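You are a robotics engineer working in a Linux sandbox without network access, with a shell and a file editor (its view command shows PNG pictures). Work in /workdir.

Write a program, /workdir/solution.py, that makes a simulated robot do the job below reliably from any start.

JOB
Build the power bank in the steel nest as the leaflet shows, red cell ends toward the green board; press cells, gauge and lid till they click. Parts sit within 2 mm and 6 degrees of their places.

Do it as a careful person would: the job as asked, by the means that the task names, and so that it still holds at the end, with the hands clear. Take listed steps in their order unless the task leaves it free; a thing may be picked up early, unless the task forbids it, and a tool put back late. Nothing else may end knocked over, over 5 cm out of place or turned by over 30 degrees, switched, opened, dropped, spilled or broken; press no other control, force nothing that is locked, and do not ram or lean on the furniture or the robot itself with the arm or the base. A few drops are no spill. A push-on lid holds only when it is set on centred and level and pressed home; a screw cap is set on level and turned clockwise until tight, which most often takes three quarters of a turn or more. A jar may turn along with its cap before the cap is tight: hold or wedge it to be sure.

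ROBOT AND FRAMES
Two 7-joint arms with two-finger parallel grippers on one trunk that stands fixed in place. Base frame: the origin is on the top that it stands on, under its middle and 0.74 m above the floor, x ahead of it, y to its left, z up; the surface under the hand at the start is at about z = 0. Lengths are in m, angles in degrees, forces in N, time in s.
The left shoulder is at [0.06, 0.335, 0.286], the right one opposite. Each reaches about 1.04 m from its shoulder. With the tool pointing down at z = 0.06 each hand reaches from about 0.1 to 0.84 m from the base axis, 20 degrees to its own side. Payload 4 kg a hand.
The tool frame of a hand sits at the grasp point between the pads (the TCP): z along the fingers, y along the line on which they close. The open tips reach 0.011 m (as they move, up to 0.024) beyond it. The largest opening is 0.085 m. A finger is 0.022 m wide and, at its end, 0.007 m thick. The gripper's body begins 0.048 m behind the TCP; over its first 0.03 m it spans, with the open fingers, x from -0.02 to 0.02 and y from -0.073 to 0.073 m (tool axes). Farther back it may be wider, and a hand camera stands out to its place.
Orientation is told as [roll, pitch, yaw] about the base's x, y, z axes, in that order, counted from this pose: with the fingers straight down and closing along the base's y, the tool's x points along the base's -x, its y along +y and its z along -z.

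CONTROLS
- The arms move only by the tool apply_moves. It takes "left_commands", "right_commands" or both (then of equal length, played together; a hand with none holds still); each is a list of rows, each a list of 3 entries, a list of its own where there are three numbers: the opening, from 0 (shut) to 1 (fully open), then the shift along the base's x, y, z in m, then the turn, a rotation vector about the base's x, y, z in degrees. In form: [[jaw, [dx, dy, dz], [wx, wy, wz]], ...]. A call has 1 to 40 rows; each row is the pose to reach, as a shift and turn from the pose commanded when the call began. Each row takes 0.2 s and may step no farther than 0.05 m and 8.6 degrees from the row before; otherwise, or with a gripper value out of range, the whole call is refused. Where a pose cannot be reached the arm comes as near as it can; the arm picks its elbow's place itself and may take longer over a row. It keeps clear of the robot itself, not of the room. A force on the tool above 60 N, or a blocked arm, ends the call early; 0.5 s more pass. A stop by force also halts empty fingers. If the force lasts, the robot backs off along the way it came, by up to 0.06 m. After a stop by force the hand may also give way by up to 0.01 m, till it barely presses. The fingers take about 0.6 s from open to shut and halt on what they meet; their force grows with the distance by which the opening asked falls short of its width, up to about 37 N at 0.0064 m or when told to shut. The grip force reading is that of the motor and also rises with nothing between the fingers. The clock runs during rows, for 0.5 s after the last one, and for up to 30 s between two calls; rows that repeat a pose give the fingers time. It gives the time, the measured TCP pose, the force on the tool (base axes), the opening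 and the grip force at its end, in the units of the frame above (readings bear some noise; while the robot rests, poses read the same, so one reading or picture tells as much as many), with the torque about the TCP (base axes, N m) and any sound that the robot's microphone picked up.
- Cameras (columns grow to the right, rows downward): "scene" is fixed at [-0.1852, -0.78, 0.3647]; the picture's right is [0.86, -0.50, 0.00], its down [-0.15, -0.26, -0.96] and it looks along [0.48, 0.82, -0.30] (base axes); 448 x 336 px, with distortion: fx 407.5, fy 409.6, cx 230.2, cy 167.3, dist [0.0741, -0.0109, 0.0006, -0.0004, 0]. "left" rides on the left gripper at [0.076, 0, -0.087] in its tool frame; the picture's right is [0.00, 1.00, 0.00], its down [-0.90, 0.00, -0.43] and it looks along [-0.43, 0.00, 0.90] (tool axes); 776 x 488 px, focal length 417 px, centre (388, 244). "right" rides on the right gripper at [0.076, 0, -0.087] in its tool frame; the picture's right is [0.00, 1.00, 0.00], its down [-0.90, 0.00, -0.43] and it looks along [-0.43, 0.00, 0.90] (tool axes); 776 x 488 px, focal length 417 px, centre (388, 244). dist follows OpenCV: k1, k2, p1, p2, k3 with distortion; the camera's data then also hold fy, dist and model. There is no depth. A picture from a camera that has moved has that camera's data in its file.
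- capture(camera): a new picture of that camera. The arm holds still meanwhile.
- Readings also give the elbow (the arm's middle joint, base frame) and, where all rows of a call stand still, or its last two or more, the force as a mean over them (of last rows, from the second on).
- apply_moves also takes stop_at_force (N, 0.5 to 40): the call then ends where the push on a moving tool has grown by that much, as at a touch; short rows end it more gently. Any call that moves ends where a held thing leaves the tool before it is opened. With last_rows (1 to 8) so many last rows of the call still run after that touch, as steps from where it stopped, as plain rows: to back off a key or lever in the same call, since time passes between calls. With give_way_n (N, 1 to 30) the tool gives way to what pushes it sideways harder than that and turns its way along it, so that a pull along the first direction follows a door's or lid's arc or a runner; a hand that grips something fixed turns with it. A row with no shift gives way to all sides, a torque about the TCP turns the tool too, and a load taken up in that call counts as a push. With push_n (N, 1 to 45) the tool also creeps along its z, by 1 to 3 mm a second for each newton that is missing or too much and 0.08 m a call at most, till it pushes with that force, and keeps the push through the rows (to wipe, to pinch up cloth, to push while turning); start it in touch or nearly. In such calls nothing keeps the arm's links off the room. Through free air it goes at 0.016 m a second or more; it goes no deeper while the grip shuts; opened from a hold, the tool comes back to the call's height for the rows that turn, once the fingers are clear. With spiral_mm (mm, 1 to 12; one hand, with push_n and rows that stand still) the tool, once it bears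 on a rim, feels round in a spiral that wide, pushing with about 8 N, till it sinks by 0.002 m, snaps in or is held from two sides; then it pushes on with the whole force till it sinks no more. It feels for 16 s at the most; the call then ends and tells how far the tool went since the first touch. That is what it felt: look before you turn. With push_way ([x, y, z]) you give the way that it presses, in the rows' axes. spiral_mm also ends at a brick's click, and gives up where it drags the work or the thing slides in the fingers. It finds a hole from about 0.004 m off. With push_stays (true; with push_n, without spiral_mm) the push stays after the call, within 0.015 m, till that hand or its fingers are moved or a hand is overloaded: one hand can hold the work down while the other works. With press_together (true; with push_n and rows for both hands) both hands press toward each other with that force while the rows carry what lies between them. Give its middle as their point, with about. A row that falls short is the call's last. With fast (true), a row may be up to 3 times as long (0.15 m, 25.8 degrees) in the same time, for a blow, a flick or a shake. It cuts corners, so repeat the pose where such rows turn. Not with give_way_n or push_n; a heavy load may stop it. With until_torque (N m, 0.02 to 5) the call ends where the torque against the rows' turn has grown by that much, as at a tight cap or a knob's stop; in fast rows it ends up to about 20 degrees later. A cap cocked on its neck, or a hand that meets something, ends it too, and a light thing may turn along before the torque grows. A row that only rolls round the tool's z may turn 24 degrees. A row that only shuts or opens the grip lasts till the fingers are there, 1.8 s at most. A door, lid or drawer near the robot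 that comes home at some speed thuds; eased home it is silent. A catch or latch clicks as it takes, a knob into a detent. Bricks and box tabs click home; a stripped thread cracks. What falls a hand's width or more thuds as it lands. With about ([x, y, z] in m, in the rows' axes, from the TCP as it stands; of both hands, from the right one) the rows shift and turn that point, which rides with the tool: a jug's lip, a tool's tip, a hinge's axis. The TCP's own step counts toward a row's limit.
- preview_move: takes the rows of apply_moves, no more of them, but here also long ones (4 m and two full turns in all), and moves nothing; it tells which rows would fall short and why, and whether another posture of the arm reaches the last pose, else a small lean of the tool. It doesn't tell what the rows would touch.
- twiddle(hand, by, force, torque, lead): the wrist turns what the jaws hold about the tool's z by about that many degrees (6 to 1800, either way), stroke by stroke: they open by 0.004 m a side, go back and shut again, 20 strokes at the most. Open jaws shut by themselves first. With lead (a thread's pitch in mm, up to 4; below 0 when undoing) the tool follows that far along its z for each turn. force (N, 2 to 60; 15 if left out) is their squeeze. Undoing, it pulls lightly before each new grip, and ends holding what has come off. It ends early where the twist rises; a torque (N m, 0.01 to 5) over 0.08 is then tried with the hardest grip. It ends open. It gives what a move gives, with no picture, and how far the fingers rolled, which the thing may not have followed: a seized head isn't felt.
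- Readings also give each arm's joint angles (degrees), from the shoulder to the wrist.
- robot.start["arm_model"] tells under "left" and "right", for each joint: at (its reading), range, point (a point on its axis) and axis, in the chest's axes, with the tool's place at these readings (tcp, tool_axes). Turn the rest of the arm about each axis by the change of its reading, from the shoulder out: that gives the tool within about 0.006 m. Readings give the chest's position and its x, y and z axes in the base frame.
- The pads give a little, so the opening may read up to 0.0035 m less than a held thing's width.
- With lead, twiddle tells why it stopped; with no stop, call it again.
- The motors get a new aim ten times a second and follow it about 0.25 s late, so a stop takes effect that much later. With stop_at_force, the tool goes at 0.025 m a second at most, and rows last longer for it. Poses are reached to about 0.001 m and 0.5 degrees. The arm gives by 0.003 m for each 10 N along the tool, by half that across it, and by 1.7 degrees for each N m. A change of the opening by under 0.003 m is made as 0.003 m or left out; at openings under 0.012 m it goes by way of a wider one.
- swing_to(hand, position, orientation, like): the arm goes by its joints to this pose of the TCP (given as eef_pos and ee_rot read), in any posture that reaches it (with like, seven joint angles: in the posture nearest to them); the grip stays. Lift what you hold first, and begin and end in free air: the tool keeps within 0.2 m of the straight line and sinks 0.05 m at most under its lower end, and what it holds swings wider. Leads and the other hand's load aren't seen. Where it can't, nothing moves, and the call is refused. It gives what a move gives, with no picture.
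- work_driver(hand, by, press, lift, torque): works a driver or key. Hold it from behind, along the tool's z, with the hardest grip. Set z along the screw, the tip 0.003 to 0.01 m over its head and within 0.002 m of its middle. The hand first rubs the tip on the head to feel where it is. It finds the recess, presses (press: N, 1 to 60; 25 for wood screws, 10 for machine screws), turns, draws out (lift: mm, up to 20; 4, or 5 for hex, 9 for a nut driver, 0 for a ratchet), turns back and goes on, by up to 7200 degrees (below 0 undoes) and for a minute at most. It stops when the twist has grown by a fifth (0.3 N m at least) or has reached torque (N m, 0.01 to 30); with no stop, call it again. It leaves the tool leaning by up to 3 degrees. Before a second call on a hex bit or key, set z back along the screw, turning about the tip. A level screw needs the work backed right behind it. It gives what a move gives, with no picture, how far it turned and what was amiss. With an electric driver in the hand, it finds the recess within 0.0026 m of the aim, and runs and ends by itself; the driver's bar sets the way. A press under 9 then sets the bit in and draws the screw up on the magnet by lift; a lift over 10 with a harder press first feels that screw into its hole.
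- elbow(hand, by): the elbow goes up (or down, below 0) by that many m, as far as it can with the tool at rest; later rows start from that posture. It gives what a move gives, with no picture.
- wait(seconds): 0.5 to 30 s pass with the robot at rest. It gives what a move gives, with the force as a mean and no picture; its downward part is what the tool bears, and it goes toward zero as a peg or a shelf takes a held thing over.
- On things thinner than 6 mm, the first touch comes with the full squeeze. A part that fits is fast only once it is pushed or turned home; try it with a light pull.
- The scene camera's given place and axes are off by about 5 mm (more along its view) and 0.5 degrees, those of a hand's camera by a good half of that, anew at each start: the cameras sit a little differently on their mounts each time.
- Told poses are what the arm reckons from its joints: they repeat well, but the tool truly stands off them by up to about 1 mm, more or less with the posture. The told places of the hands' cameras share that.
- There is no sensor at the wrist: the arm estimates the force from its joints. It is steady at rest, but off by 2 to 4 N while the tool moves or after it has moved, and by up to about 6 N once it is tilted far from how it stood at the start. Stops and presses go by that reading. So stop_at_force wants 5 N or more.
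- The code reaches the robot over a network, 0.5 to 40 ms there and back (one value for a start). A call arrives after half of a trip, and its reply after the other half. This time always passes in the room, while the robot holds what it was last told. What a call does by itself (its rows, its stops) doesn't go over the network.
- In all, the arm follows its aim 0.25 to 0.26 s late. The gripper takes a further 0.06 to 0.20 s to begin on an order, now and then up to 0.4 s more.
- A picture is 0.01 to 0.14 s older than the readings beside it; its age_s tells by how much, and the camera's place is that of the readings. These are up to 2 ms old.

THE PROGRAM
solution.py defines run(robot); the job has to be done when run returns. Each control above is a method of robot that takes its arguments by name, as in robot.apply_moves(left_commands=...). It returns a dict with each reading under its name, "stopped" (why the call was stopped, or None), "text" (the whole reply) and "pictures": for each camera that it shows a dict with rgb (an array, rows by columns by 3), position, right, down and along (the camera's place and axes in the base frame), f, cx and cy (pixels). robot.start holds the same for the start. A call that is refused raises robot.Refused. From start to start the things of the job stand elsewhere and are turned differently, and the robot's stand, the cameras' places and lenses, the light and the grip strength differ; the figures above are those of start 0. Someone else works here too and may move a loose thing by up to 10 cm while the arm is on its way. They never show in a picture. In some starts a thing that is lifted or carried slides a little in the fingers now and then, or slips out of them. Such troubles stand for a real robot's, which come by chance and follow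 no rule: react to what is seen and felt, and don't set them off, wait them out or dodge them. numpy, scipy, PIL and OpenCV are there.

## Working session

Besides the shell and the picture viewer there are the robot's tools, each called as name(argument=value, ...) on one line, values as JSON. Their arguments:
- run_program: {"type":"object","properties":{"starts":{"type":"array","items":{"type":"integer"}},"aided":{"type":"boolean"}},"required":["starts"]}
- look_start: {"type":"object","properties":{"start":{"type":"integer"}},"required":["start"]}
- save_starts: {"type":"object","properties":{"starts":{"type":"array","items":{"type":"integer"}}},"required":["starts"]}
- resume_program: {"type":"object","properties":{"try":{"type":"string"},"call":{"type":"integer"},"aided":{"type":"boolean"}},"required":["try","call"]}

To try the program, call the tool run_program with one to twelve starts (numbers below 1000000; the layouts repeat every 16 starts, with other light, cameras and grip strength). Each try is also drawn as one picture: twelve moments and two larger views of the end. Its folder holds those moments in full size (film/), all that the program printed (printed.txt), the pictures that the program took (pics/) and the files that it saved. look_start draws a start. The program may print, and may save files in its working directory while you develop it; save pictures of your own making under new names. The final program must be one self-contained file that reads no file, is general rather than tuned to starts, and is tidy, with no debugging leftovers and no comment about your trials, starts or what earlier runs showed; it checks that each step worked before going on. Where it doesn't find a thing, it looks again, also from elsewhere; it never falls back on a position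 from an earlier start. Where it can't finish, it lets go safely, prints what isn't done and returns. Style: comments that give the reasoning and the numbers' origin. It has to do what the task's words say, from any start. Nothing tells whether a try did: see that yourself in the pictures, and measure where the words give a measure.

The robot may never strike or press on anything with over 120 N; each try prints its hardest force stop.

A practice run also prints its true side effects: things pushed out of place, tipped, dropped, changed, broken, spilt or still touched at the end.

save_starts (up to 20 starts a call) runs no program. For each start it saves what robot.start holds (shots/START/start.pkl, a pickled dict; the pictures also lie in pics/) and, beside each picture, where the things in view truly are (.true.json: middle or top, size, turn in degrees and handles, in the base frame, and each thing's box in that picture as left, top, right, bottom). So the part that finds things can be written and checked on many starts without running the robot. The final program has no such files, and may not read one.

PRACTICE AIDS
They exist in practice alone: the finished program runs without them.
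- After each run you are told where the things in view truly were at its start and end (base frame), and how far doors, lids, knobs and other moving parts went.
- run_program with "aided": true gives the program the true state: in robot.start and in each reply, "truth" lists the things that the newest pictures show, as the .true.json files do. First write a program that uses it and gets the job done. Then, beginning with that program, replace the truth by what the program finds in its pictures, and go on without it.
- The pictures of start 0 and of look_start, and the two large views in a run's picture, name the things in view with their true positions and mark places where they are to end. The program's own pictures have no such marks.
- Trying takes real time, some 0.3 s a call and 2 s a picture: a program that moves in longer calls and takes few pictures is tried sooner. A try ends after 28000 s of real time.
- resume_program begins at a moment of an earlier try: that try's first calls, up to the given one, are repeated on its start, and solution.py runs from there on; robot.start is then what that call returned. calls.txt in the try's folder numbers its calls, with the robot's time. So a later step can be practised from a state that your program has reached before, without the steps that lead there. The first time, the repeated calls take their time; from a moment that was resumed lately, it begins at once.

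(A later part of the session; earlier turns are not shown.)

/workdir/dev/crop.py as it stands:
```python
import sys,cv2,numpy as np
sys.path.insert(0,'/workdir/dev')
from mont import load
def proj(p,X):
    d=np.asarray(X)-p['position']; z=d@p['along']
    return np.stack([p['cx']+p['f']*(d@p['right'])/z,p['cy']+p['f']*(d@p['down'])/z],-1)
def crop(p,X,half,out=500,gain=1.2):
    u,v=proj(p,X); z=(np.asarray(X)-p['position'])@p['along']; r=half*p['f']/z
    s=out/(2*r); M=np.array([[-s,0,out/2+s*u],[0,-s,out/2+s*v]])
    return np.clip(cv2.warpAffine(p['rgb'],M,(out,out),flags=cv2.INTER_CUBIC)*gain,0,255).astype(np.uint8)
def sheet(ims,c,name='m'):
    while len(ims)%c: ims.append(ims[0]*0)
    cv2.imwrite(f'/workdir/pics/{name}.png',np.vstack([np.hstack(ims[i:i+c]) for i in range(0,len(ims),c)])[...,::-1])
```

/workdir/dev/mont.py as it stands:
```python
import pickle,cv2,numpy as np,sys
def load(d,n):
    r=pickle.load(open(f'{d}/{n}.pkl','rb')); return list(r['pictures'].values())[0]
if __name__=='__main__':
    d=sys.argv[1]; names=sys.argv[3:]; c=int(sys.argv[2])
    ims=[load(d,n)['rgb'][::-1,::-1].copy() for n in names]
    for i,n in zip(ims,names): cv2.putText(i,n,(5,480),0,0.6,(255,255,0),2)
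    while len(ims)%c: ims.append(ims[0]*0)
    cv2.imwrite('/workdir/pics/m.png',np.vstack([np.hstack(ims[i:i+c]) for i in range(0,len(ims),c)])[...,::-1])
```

View /workdir/pics/m.png

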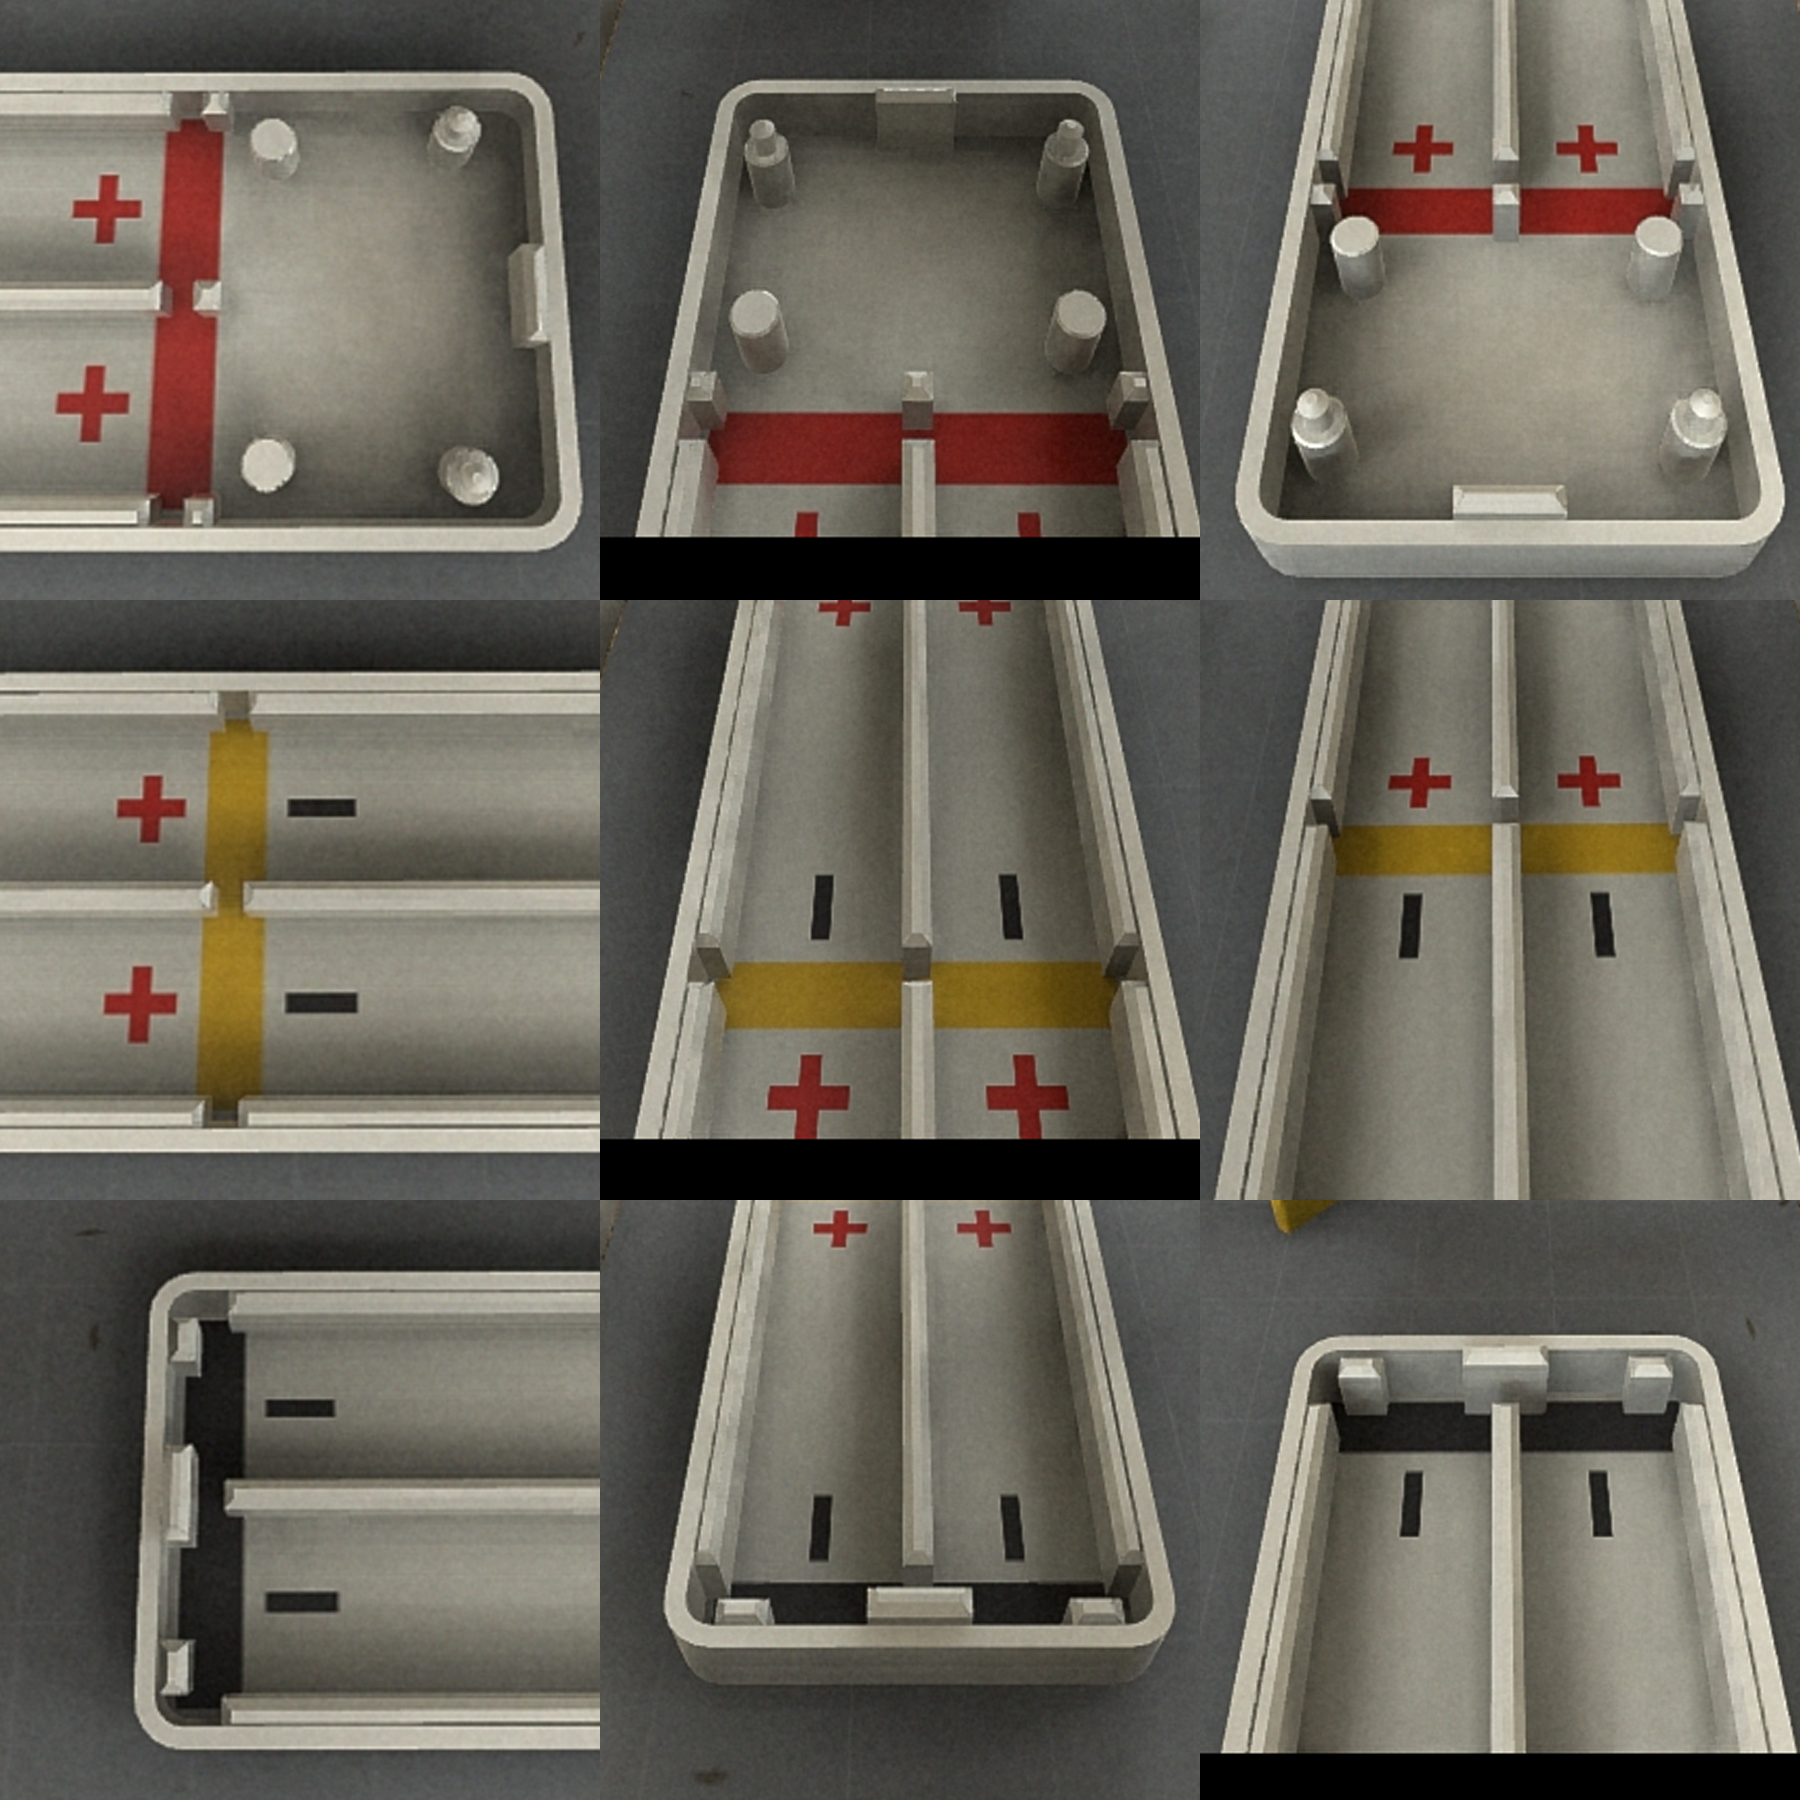

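```bash
cd /workdir; python3 - <<'EOF'
import sys; sys.path.insert(0,'/workdir/dev')
from crop import *
d='/workdir/runs/006_start2'
ims=[]
for s in 'vabc': ims.append(crop(load(d,'pcb_'+s),[0.258,-0.229,0.02],0.028,450,1.6))
for s in 'vabc': ims.append(crop(load(d,'gauge_'+s),[0.27,-0.296,0.018],0.034,450,1.6))
for s in 'vc': ims.append(crop(load(d,'nestB_'+s),[0.305,0.02,0.018],0.042,450,1.6))
ims.append(crop(load(d,'lid_c'),[0.208,-0.145,0.018],0.036,450,1.2))
ims.append(crop(load(d,'lid_a'),[0.208,-0.239,0.018],0.03,450,1.6))
for j in (100,30,12,0): ims.append(np.clip(cv2.resize(load(d,f'jaw{j}')['rgb'][::-1,::-1][:250,(20 if j==100 else 263):][:,:250],(450,450),interpolation=cv2.INTER_CUBIC)*1.8,0,255).astype(np.uint8))
sheet(ims,4)
EOF
```

```text
(no output)
```

View /workdir/pics/m.png

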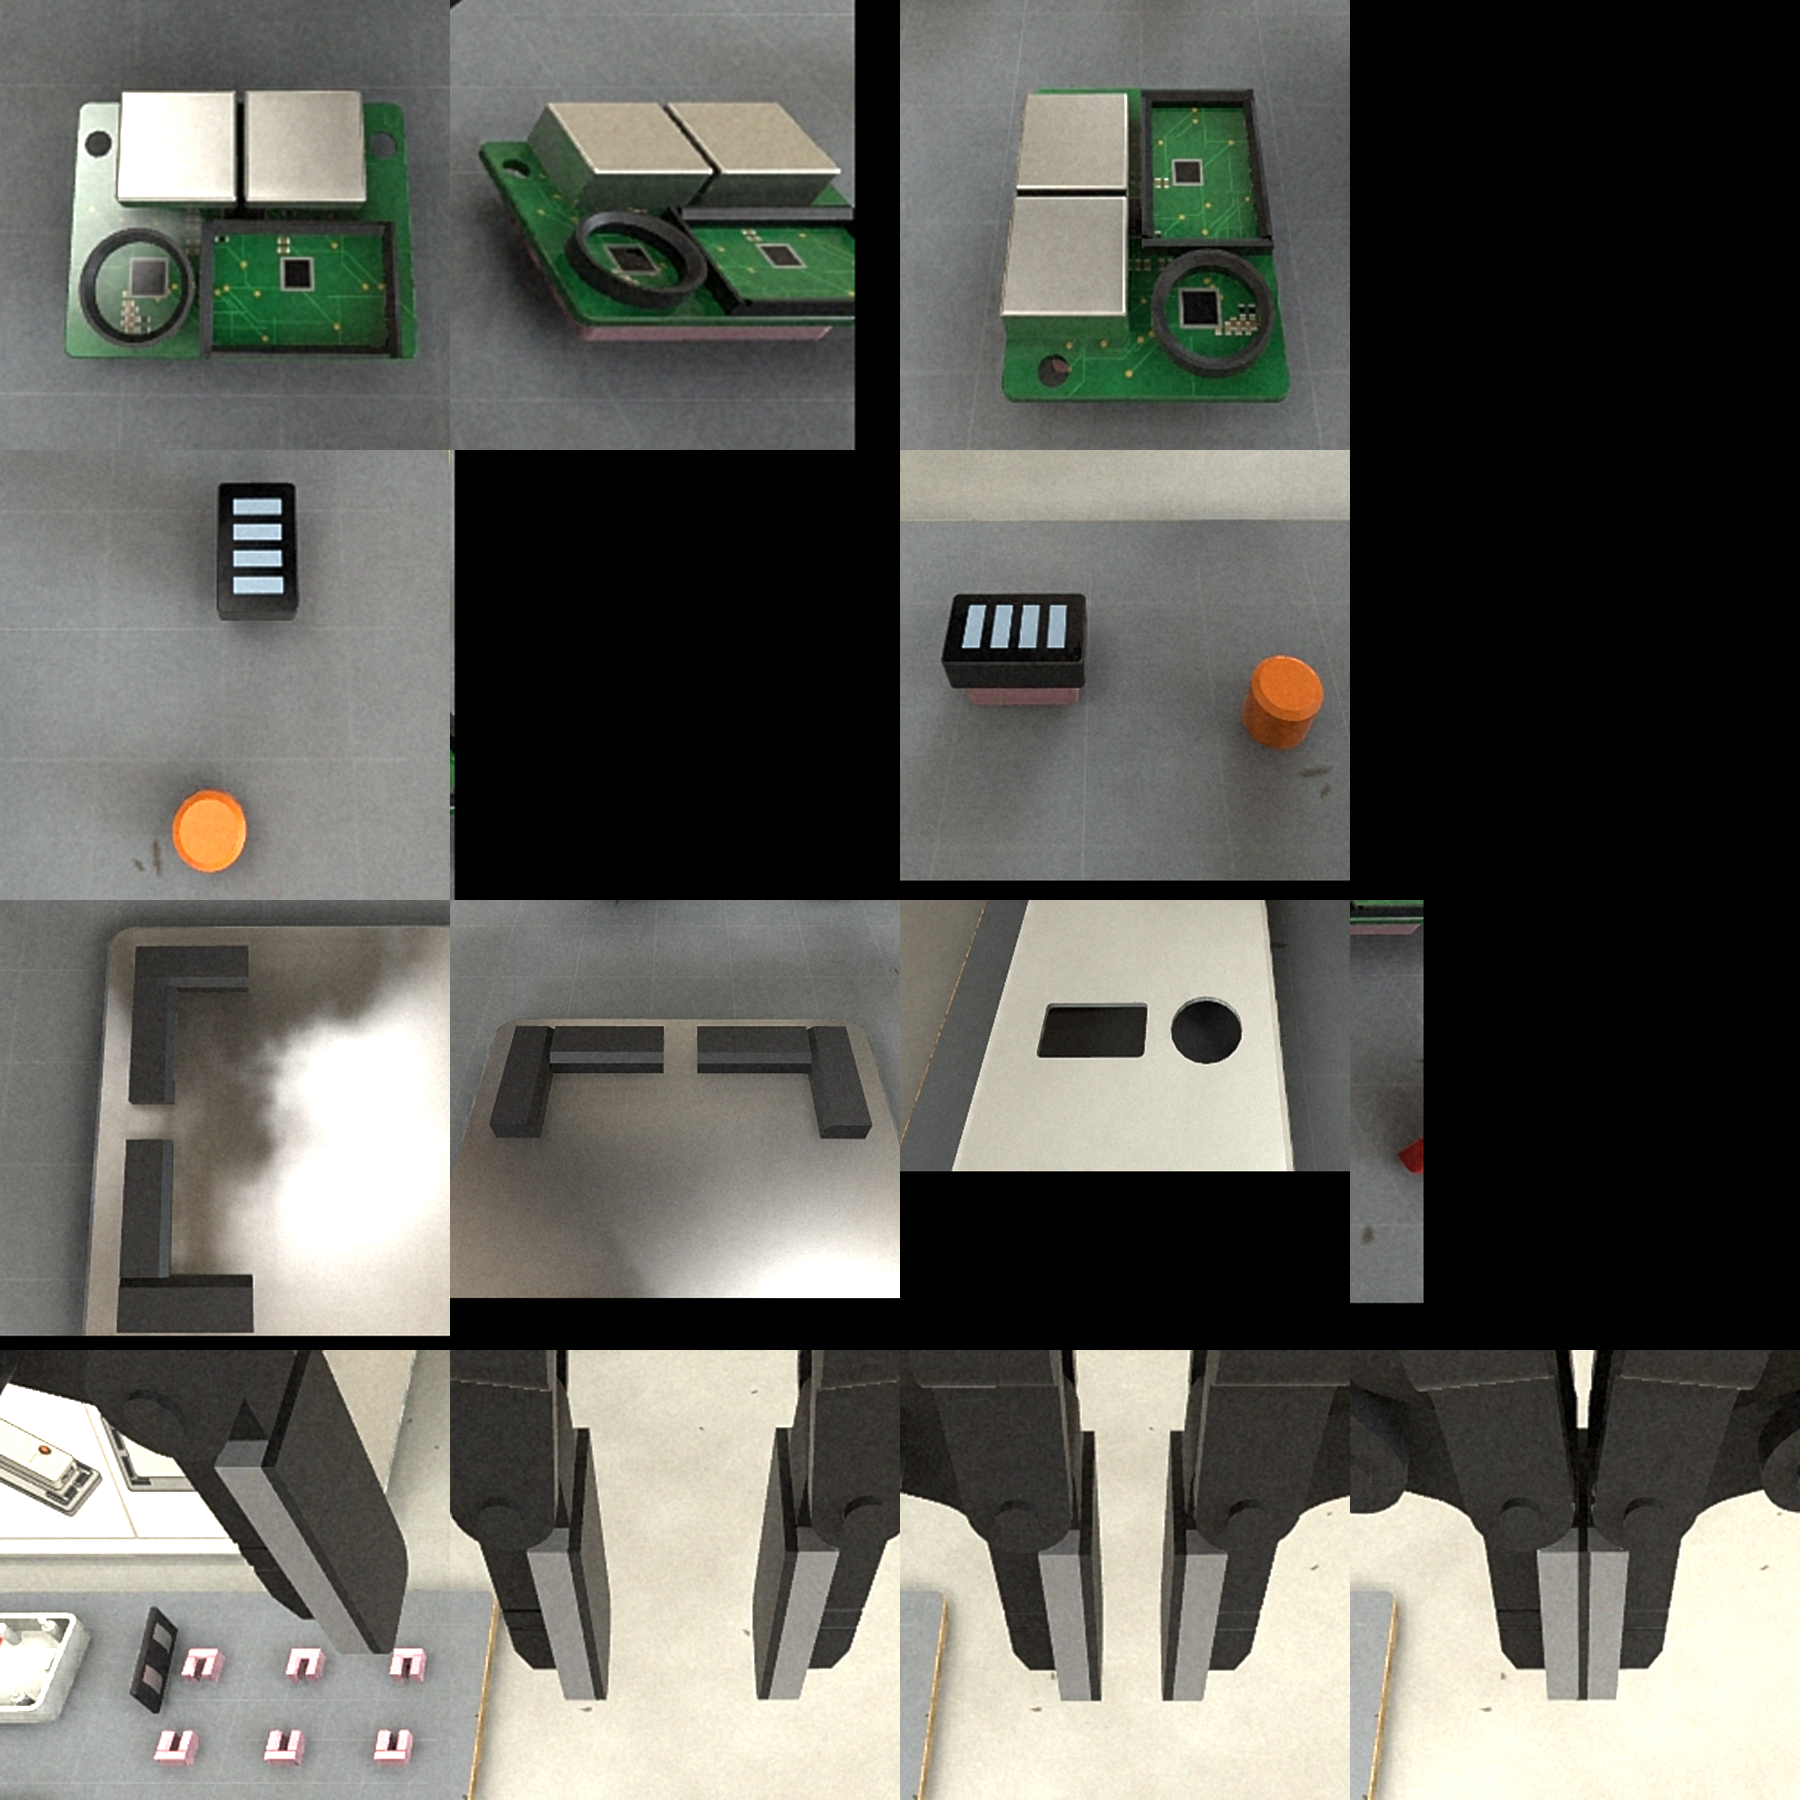

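```bash
cd /workdir; python3 - <<'EOF'
import sys; sys.path.insert(0,'/workdir/dev')
from crop import *
import glob,os
d='/workdir/runs/006_start2'
for s in 'vbac':
  for n in ['shA','shB','shC','nestB','lid','pcb','gauge']:
    if os.path.exists(f'{d}/{n}_{s}.pkl'):
        p=load(d,f'{n}_{s}'); print(n,s,p['position'],p['along'],p['right'],p['age_s'])
EOF
sed -n 60,100p runs/006_start2/calls.txt | tr '\n' ';'
```

```text
shA v [ 0.3983 -0.1361  0.1396] [ 0.3503  0.0045 -0.9366] [-7.0e-04  1.0e+00  4.5e-03] 0.05
shB v [ 0.3987 -0.0593  0.1414] [ 3.503e-01 -3.000e-04 -9.366e-01] [7.e-04 1.e+00 0.e+00] 0.051
shC v [0.3978 0.0145 0.1398] [ 3.502e-01 -4.000e-04 -9.367e-01] [ 6.e-04  1.e+00 -2.e-04] 0.048
nestB v [0.292  0.0199 0.1405] [ 3.502e-01 -6.000e-04 -9.367e-01] [ 7.e-04  1.e+00 -3.e-04] 0.049
lid v [ 0.1948 -0.1453  0.1403] [ 3.502e-01 -8.000e-04 -9.367e-01] [ 1.2e-03  1.0e+00 -5.0e-04] 0.041
pcb v [ 0.2451 -0.2303  0.1398] [ 0.3517  0.0101 -0.936 ] [-0.0079  1.      0.0079] 0.042
gauge v [ 0.2589 -0.2973  0.1409] [ 0.3505 -0.0012 -0.9366] [ 1.3e-03  1.0e+00 -7.0e-04] 0.032
shA b [ 0.4106 -0.0873  0.1079] [-7.000e-04 -6.853e-01 -7.283e-01] [ 1.      0.0014 -0.0022] 0.021
shB b [ 0.4101 -0.0105  0.1071] [ 0.0037 -0.6908 -0.7229] [1.0e+00 9.0e-04 4.3e-03] 0.022
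shC b [0.4117 0.0642 0.1081] [-0.0029 -0.6888 -0.7249] [ 1.0e+00 -7.0e-04 -3.2e-03] 0.046
nestB b [0.3049 0.0689 0.1075] [ 6.000e-04 -6.884e-01 -7.254e-01] [ 1.0e+00 -8.0e-04  1.6e-03] 0.047
lid b [ 0.2072 -0.0964  0.108 ] [ 4.000e-04 -6.855e-01 -7.281e-01] [ 1.0e+00  1.1e-03 -5.0e-04] 0.048
pcb b [ 0.2575 -0.1801  0.1085] [ 3.000e-04 -6.854e-01 -7.282e-01] [ 1.e+00  8.e-04 -4.e-04] 0.032
gauge b [ 0.2724 -0.2477  0.1079] [-0.0009 -0.6879 -0.7258] [ 1.e+00 -4.e-04 -7.e-04] 0.04
nestB a [0.2559 0.0187 0.108 ] [ 0.691   0.0042 -0.7229] [-0.004   1.      0.0021] 0.046
lid a [ 0.1666 -0.1319  0.108 ] [ 0.688   0.0021 -0.7257] [0.0029 1.     0.0057] 0.031
pcb a [ 0.1689 -0.1335  0.1082] [ 0.6867 -0.0047 -0.7271] [ 0.0033  1.     -0.0032] 0.045
gauge a [ 0.1711 -0.1371  0.1081] [ 0.6868 -0.0041 -0.7268] [ 0.0029  1.     -0.0029] 0.046
shA c [ 0.4099 -0.1852  0.1083] [ 1.000e-04  6.850e-01 -7.285e-01] [-1.     -0.0017 -0.0018] 0.045
shB c [ 0.4101 -0.1087  0.1077] [ 0.0045  0.692  -0.722 ] [-1.      0.0065  0.    ] 0.025
shC c [ 0.4106 -0.0347  0.1084] [-0.0017  0.6871 -0.7266] [-1.e+00 -3.e-04  2.e-03] 0.05
nestB c [ 0.3055 -0.0296  0.1079] [-0.0051  0.6895 -0.7242] [-1.0e+00 -6.6e-03  7.0e-04] 0.03
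lid c [ 0.2201 -0.1726  0.1089] [ 0.0041  0.6877 -0.7259] [-1.      0.0041 -0.0018] 0.028
pcb c [ 0.2265 -0.1828  0.1094] [-0.0056  0.6875 -0.7262] [-1.    -0.005  0.003] 0.043
gauge c [ 0.2321 -0.1917  0.11  ] [-0.013   0.6822 -0.7311] [-0.9999 -0.0047  0.0134] 0.043
60 51.4 s apply_moves;61 52.1 s apply_moves;62 52.1 s capture;63 55.1 s apply_moves;64 57.4 s apply_moves;65 58.1 s apply_moves;66 58.1 s capture;67 60.8 s apply_moves;68 61.5 s apply_moves;69 61.6 s capture;70 62.3 s apply_moves;71 63.0 s apply_moves;72 63.0 s capture;73 63.8 s apply_moves;74 64.5 s apply_moves;75 64.5 s capture;76 67.5 s apply_moves;77 68.8 s apply_moves;78 69.5 s apply_moves;79 69.6 s capture;80 70.5 s apply_moves;81 71.2 s apply_moves;82 71.2 s capture;83 72.2 s apply_moves;84 72.9 s apply_moves;85 72.9 s capture;86 74.1 s apply_moves;87 74.8 s apply_moves;88 74.8 s capture;89 76.4 s apply_moves;90 77.1 s apply_moves;91 77.2 s capture;92 79.2 s apply_moves;93 79.9 s apply_moves;94 79.9 s capture;95 80.7 s apply_moves;96 81.4 s apply_moves;97 81.4 s capture;
```

```bash
cd /workdir; cat > dev/ba.py <<'EOF'
import sys; sys.path.insert(0,'/workdir/dev')
from crop import *
import glob,os,pickle
from scipy.spatial.transform import Rotation as Rot
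from scipy.optimize import least_squares
from scipy.sparse import lil_matrix
P={}
for d in ('runs/004_start2','runs/006_start2'):
    for f in sorted(glob.glob(d+'/*.pkl')):
        n=os.path.basename(f)[:-4]
        if n.startswith('jaw') and n!='jaw100': continue
        P[n]=load(d,n)
names=list(P); 
sift=cv2.SIFT_create(contrastThreshold=0.015,enable_precise_upscale=True)
mask=np.full((488,776),255,np.uint8)
cv2.fillPoly(mask,[np.array([[0,488],[0,420],[170,310],[245,310],[245,380],[170,488]]),np.array([[776,488],[776,420],[600,310],[520,310],[520,380],[590,488]])],0)
K={n:sift.detectAndCompute(cv2.cvtColor(P[n]['rgb'],cv2.COLOR_RGB2GRAY),mask) for n in names}
def cam(p): 
    R=np.stack([p['right'],p['down'],p['along']],1); u,s,v=np.linalg.svd(R); return u@v,np.array(p['position'])
def ray(n,uv):
    R,c=cam(P[n]); d=np.c_[(uv-[387.5,243.5])/416.7,np.ones(len(uv))]@R.T; return c,d/np.linalg.norm(d,axis=1)[:,None]
bf=cv2.BFMatcher(); obs=[]; X=[]
for i,a in enumerate(names):
    for j,b in enumerate(names):
        if j<=i: continue
        m=[x for x,y in bf.knnMatch(K[a][1],K[b][1],k=2) if x.distance<0.7*y.distance]
        if len(m)<4: continue
        ua=np.array([K[a][0][x.queryIdx].pt for x in m]); ub=np.array([K[b][0][x.trainIdx].pt for x in m])
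        ca,da=ray(a,ua); cb,db=ray(b,ub)
        if np.linalg.norm(ca-cb)<0.02: continue
        Xa=ca+da*((0.015-ca[2])/da[:,2])[:,None]; Xb=cb+db*((0.015-cb[2])/db[:,2])[:,None]
        ok=(np.linalg.norm(Xa-Xb,axis=1)<0.016)&(Xa[:,0]<0.48)
        ok&=np.array([K[a][0][x.queryIdx].size<9 and K[b][0][x.trainIdx].size<9 for x in m])
        for k in np.where(ok)[0][:25]:
            obs.append((i,j,*ua[k],*ub[k]))
obs=np.array(obs); print(len(obs))
I=obs[:,0].astype(int); J=obs[:,1].astype(int)
Rs=np.array([cam(P[n])[0] for n in names]); Cs=np.array([cam(P[n])[1] for n in names])
N=len(names)
def cams(x):
    dR=Rot.from_rotvec(x[3:6]).as_matrix(); e=x[9:].reshape(N,6)
    R=Rot.from_rotvec(e[:,3:]).as_matrix()@Rs@dR; C=Cs+Rs@x[:3]+e[:,:3]
    return R,C
def res(x,sp,sr):
    R,C=cams(x); f=416.7+x[6]
    def rr(I,uv):
        q=(uv-[387.5,243.5])/f; q=q*(1+x[7]*(q**2).sum(1))[:,None]
        d=np.einsum('nij,nj->ni',R[I],np.c_[q,np.ones(len(q))]); return d/np.linalg.norm(d,axis=1)[:,None]
    da=rr(I,obs[:,2:4]); db=rr(J,obs[:,4:6]); b=C[J]-C[I]; b/=np.linalg.norm(b,axis=1)[:,None]
    na=np.cross(b,da); nb=np.cross(b,db)
    r=(na*db).sum(1)/np.sqrt((na**2).sum(1)+(nb**2).sum(1))*416.7/0.3
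    r=np.sign(r)*np.sqrt(2*np.log1p(r*r/2))
    e=x[9:].reshape(N,6)
    return np.r_[r,(e[:,:3]/sp).ravel(),(e[:,3:]/sr).ravel(),x[:3]/0.004,x[3:6]/0.01,x[6]/3,x[7]/0.01,x[8]]
x=np.zeros(9+6*N)
s=least_squares(lambda y:res(np.r_[y,np.zeros(6*N)],1,1),x[:9],x_scale=[1e-3]*6+[1,.01,1]); x[:9]=s.x; print(np.round(s.x[:3]*1e3,2),np.round(np.degrees(s.x[3:6]),3),s.x[6:],np.median(abs(s.fun[:len(obs)]))*.3)
s=least_squares(res,x,args=(0.0003,0.0007),x_scale=[1e-3]*6+[1,.01,1]+[1e-3]*(6*N),max_nfev=25); x=s.x
print(np.round(s.x[:3]*1e3,2),np.round(np.degrees(s.x[3:6]),3),s.x[6:9],np.median(abs(s.fun[:len(obs)]))*.3)
e=x[9:].reshape(N,6); print('per view',np.round(e[:,:3].std(0)*1e3,3),np.round(np.degrees(e[:,3:].std(0)),3))
R,C=cams(x)
for i,n in enumerate(names):
    P[n]=dict(P[n],position=C[i],right=R[i][:,0],down=R[i][:,1],along=R[i][:,2],cx=387.5,cy=243.5,f=416.7+x[6],told=P[n].copy()); P[n]['told'].pop('rgb')
pickle.dump(P,open('dev/ba.pkl','wb'))
EOF
time python3 dev/ba.py
```

```text
1385
[ 0.87 -1.43  2.08] [0.134 0.141 0.133] [-0.20168295  0.00101942  0.        ] 0.3805381461575229
[ 0.72 -1.29  1.64] [0.196 0.194 0.198] [ 4.19452648e-01 -1.68553383e-03  3.58373377e-19] 0.3040041940969732
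per view [0.13  0.168 0.123] [0.01  0.011 0.014]
real	0m9.004s
user	0m13.805s
sys	0m0.652s
```

```bash
cd /workdir; cat > dev/ortho.py <<'EOF'
import sys; sys.path.insert(0,'/workdir/dev')
from crop import *
import pickle
def ortho(p,c,yaw,z,ur,vr,s,gain=1.3,tick=5):
    a=np.radians(yaw); U=np.array([np.cos(a),np.sin(a),0]); V=np.array([-np.sin(a),np.cos(a),0])
    uu,vv=np.meshgrid(np.arange(ur[0],ur[1],1/s),np.arange(vr[1],vr[0],-1/s))
    X=np.array([c[0],c[1],z])+1e-3*(uu[...,None]*U+vv[...,None]*V)
    q=proj(p,X).astype(np.float32)
    im=np.clip(cv2.remap(p['rgb'],q[...,0],q[...,1],cv2.INTER_CUBIC)*gain,0,255).astype(np.uint8)
    for u in range(int(np.ceil(ur[0]/tick))*tick,ur[1],tick):
        for v in range(int(np.ceil(vr[0]/tick))*tick,vr[1],tick):
            cv2.circle(im,(int((u-ur[0])*s),int((vr[1]-v)*s)),1,(0,255,255),-1)
        if u%10==0: cv2.putText(im,str(u),(int((u-ur[0])*s)-8,12),0,0.45,(255,255,0),1)
    for v in range(int(np.ceil(vr[0]/10))*10,vr[1],10): cv2.putText(im,str(v),(0,int((vr[1]-v)*s)+4),0,0.45,(255,255,0),1)
    return im
EOF
python3 - <<'EOF'
import sys; sys.path.insert(0,'/workdir/dev')
from ortho import *
P=pickle.load(open('dev/ba.pkl','rb'))
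c=[0.411,-0.064]
ims=[ortho(P[n],c,-90,z,(u-30,u+30),(-30,30),10) for z in (0.010,0.021) for n,u in (('shC_v',-70),('shB_v',-10),('shA_v',70))]
ims+=[ortho(P['pcb_v'],[0.258,-0.229],0,0.0176,(-30,30),(-30,30),10),ortho(P['nestB_v'],[0.305,-0.064],-90,0.021,(-120,-60),(-15,45),10),ortho(P['lid_v'],[0.208,-0.064],-90,0.020,(40,100),(-30,30),10,1)]
sheet(ims,3)
EOF
```

```text
(no output)
```

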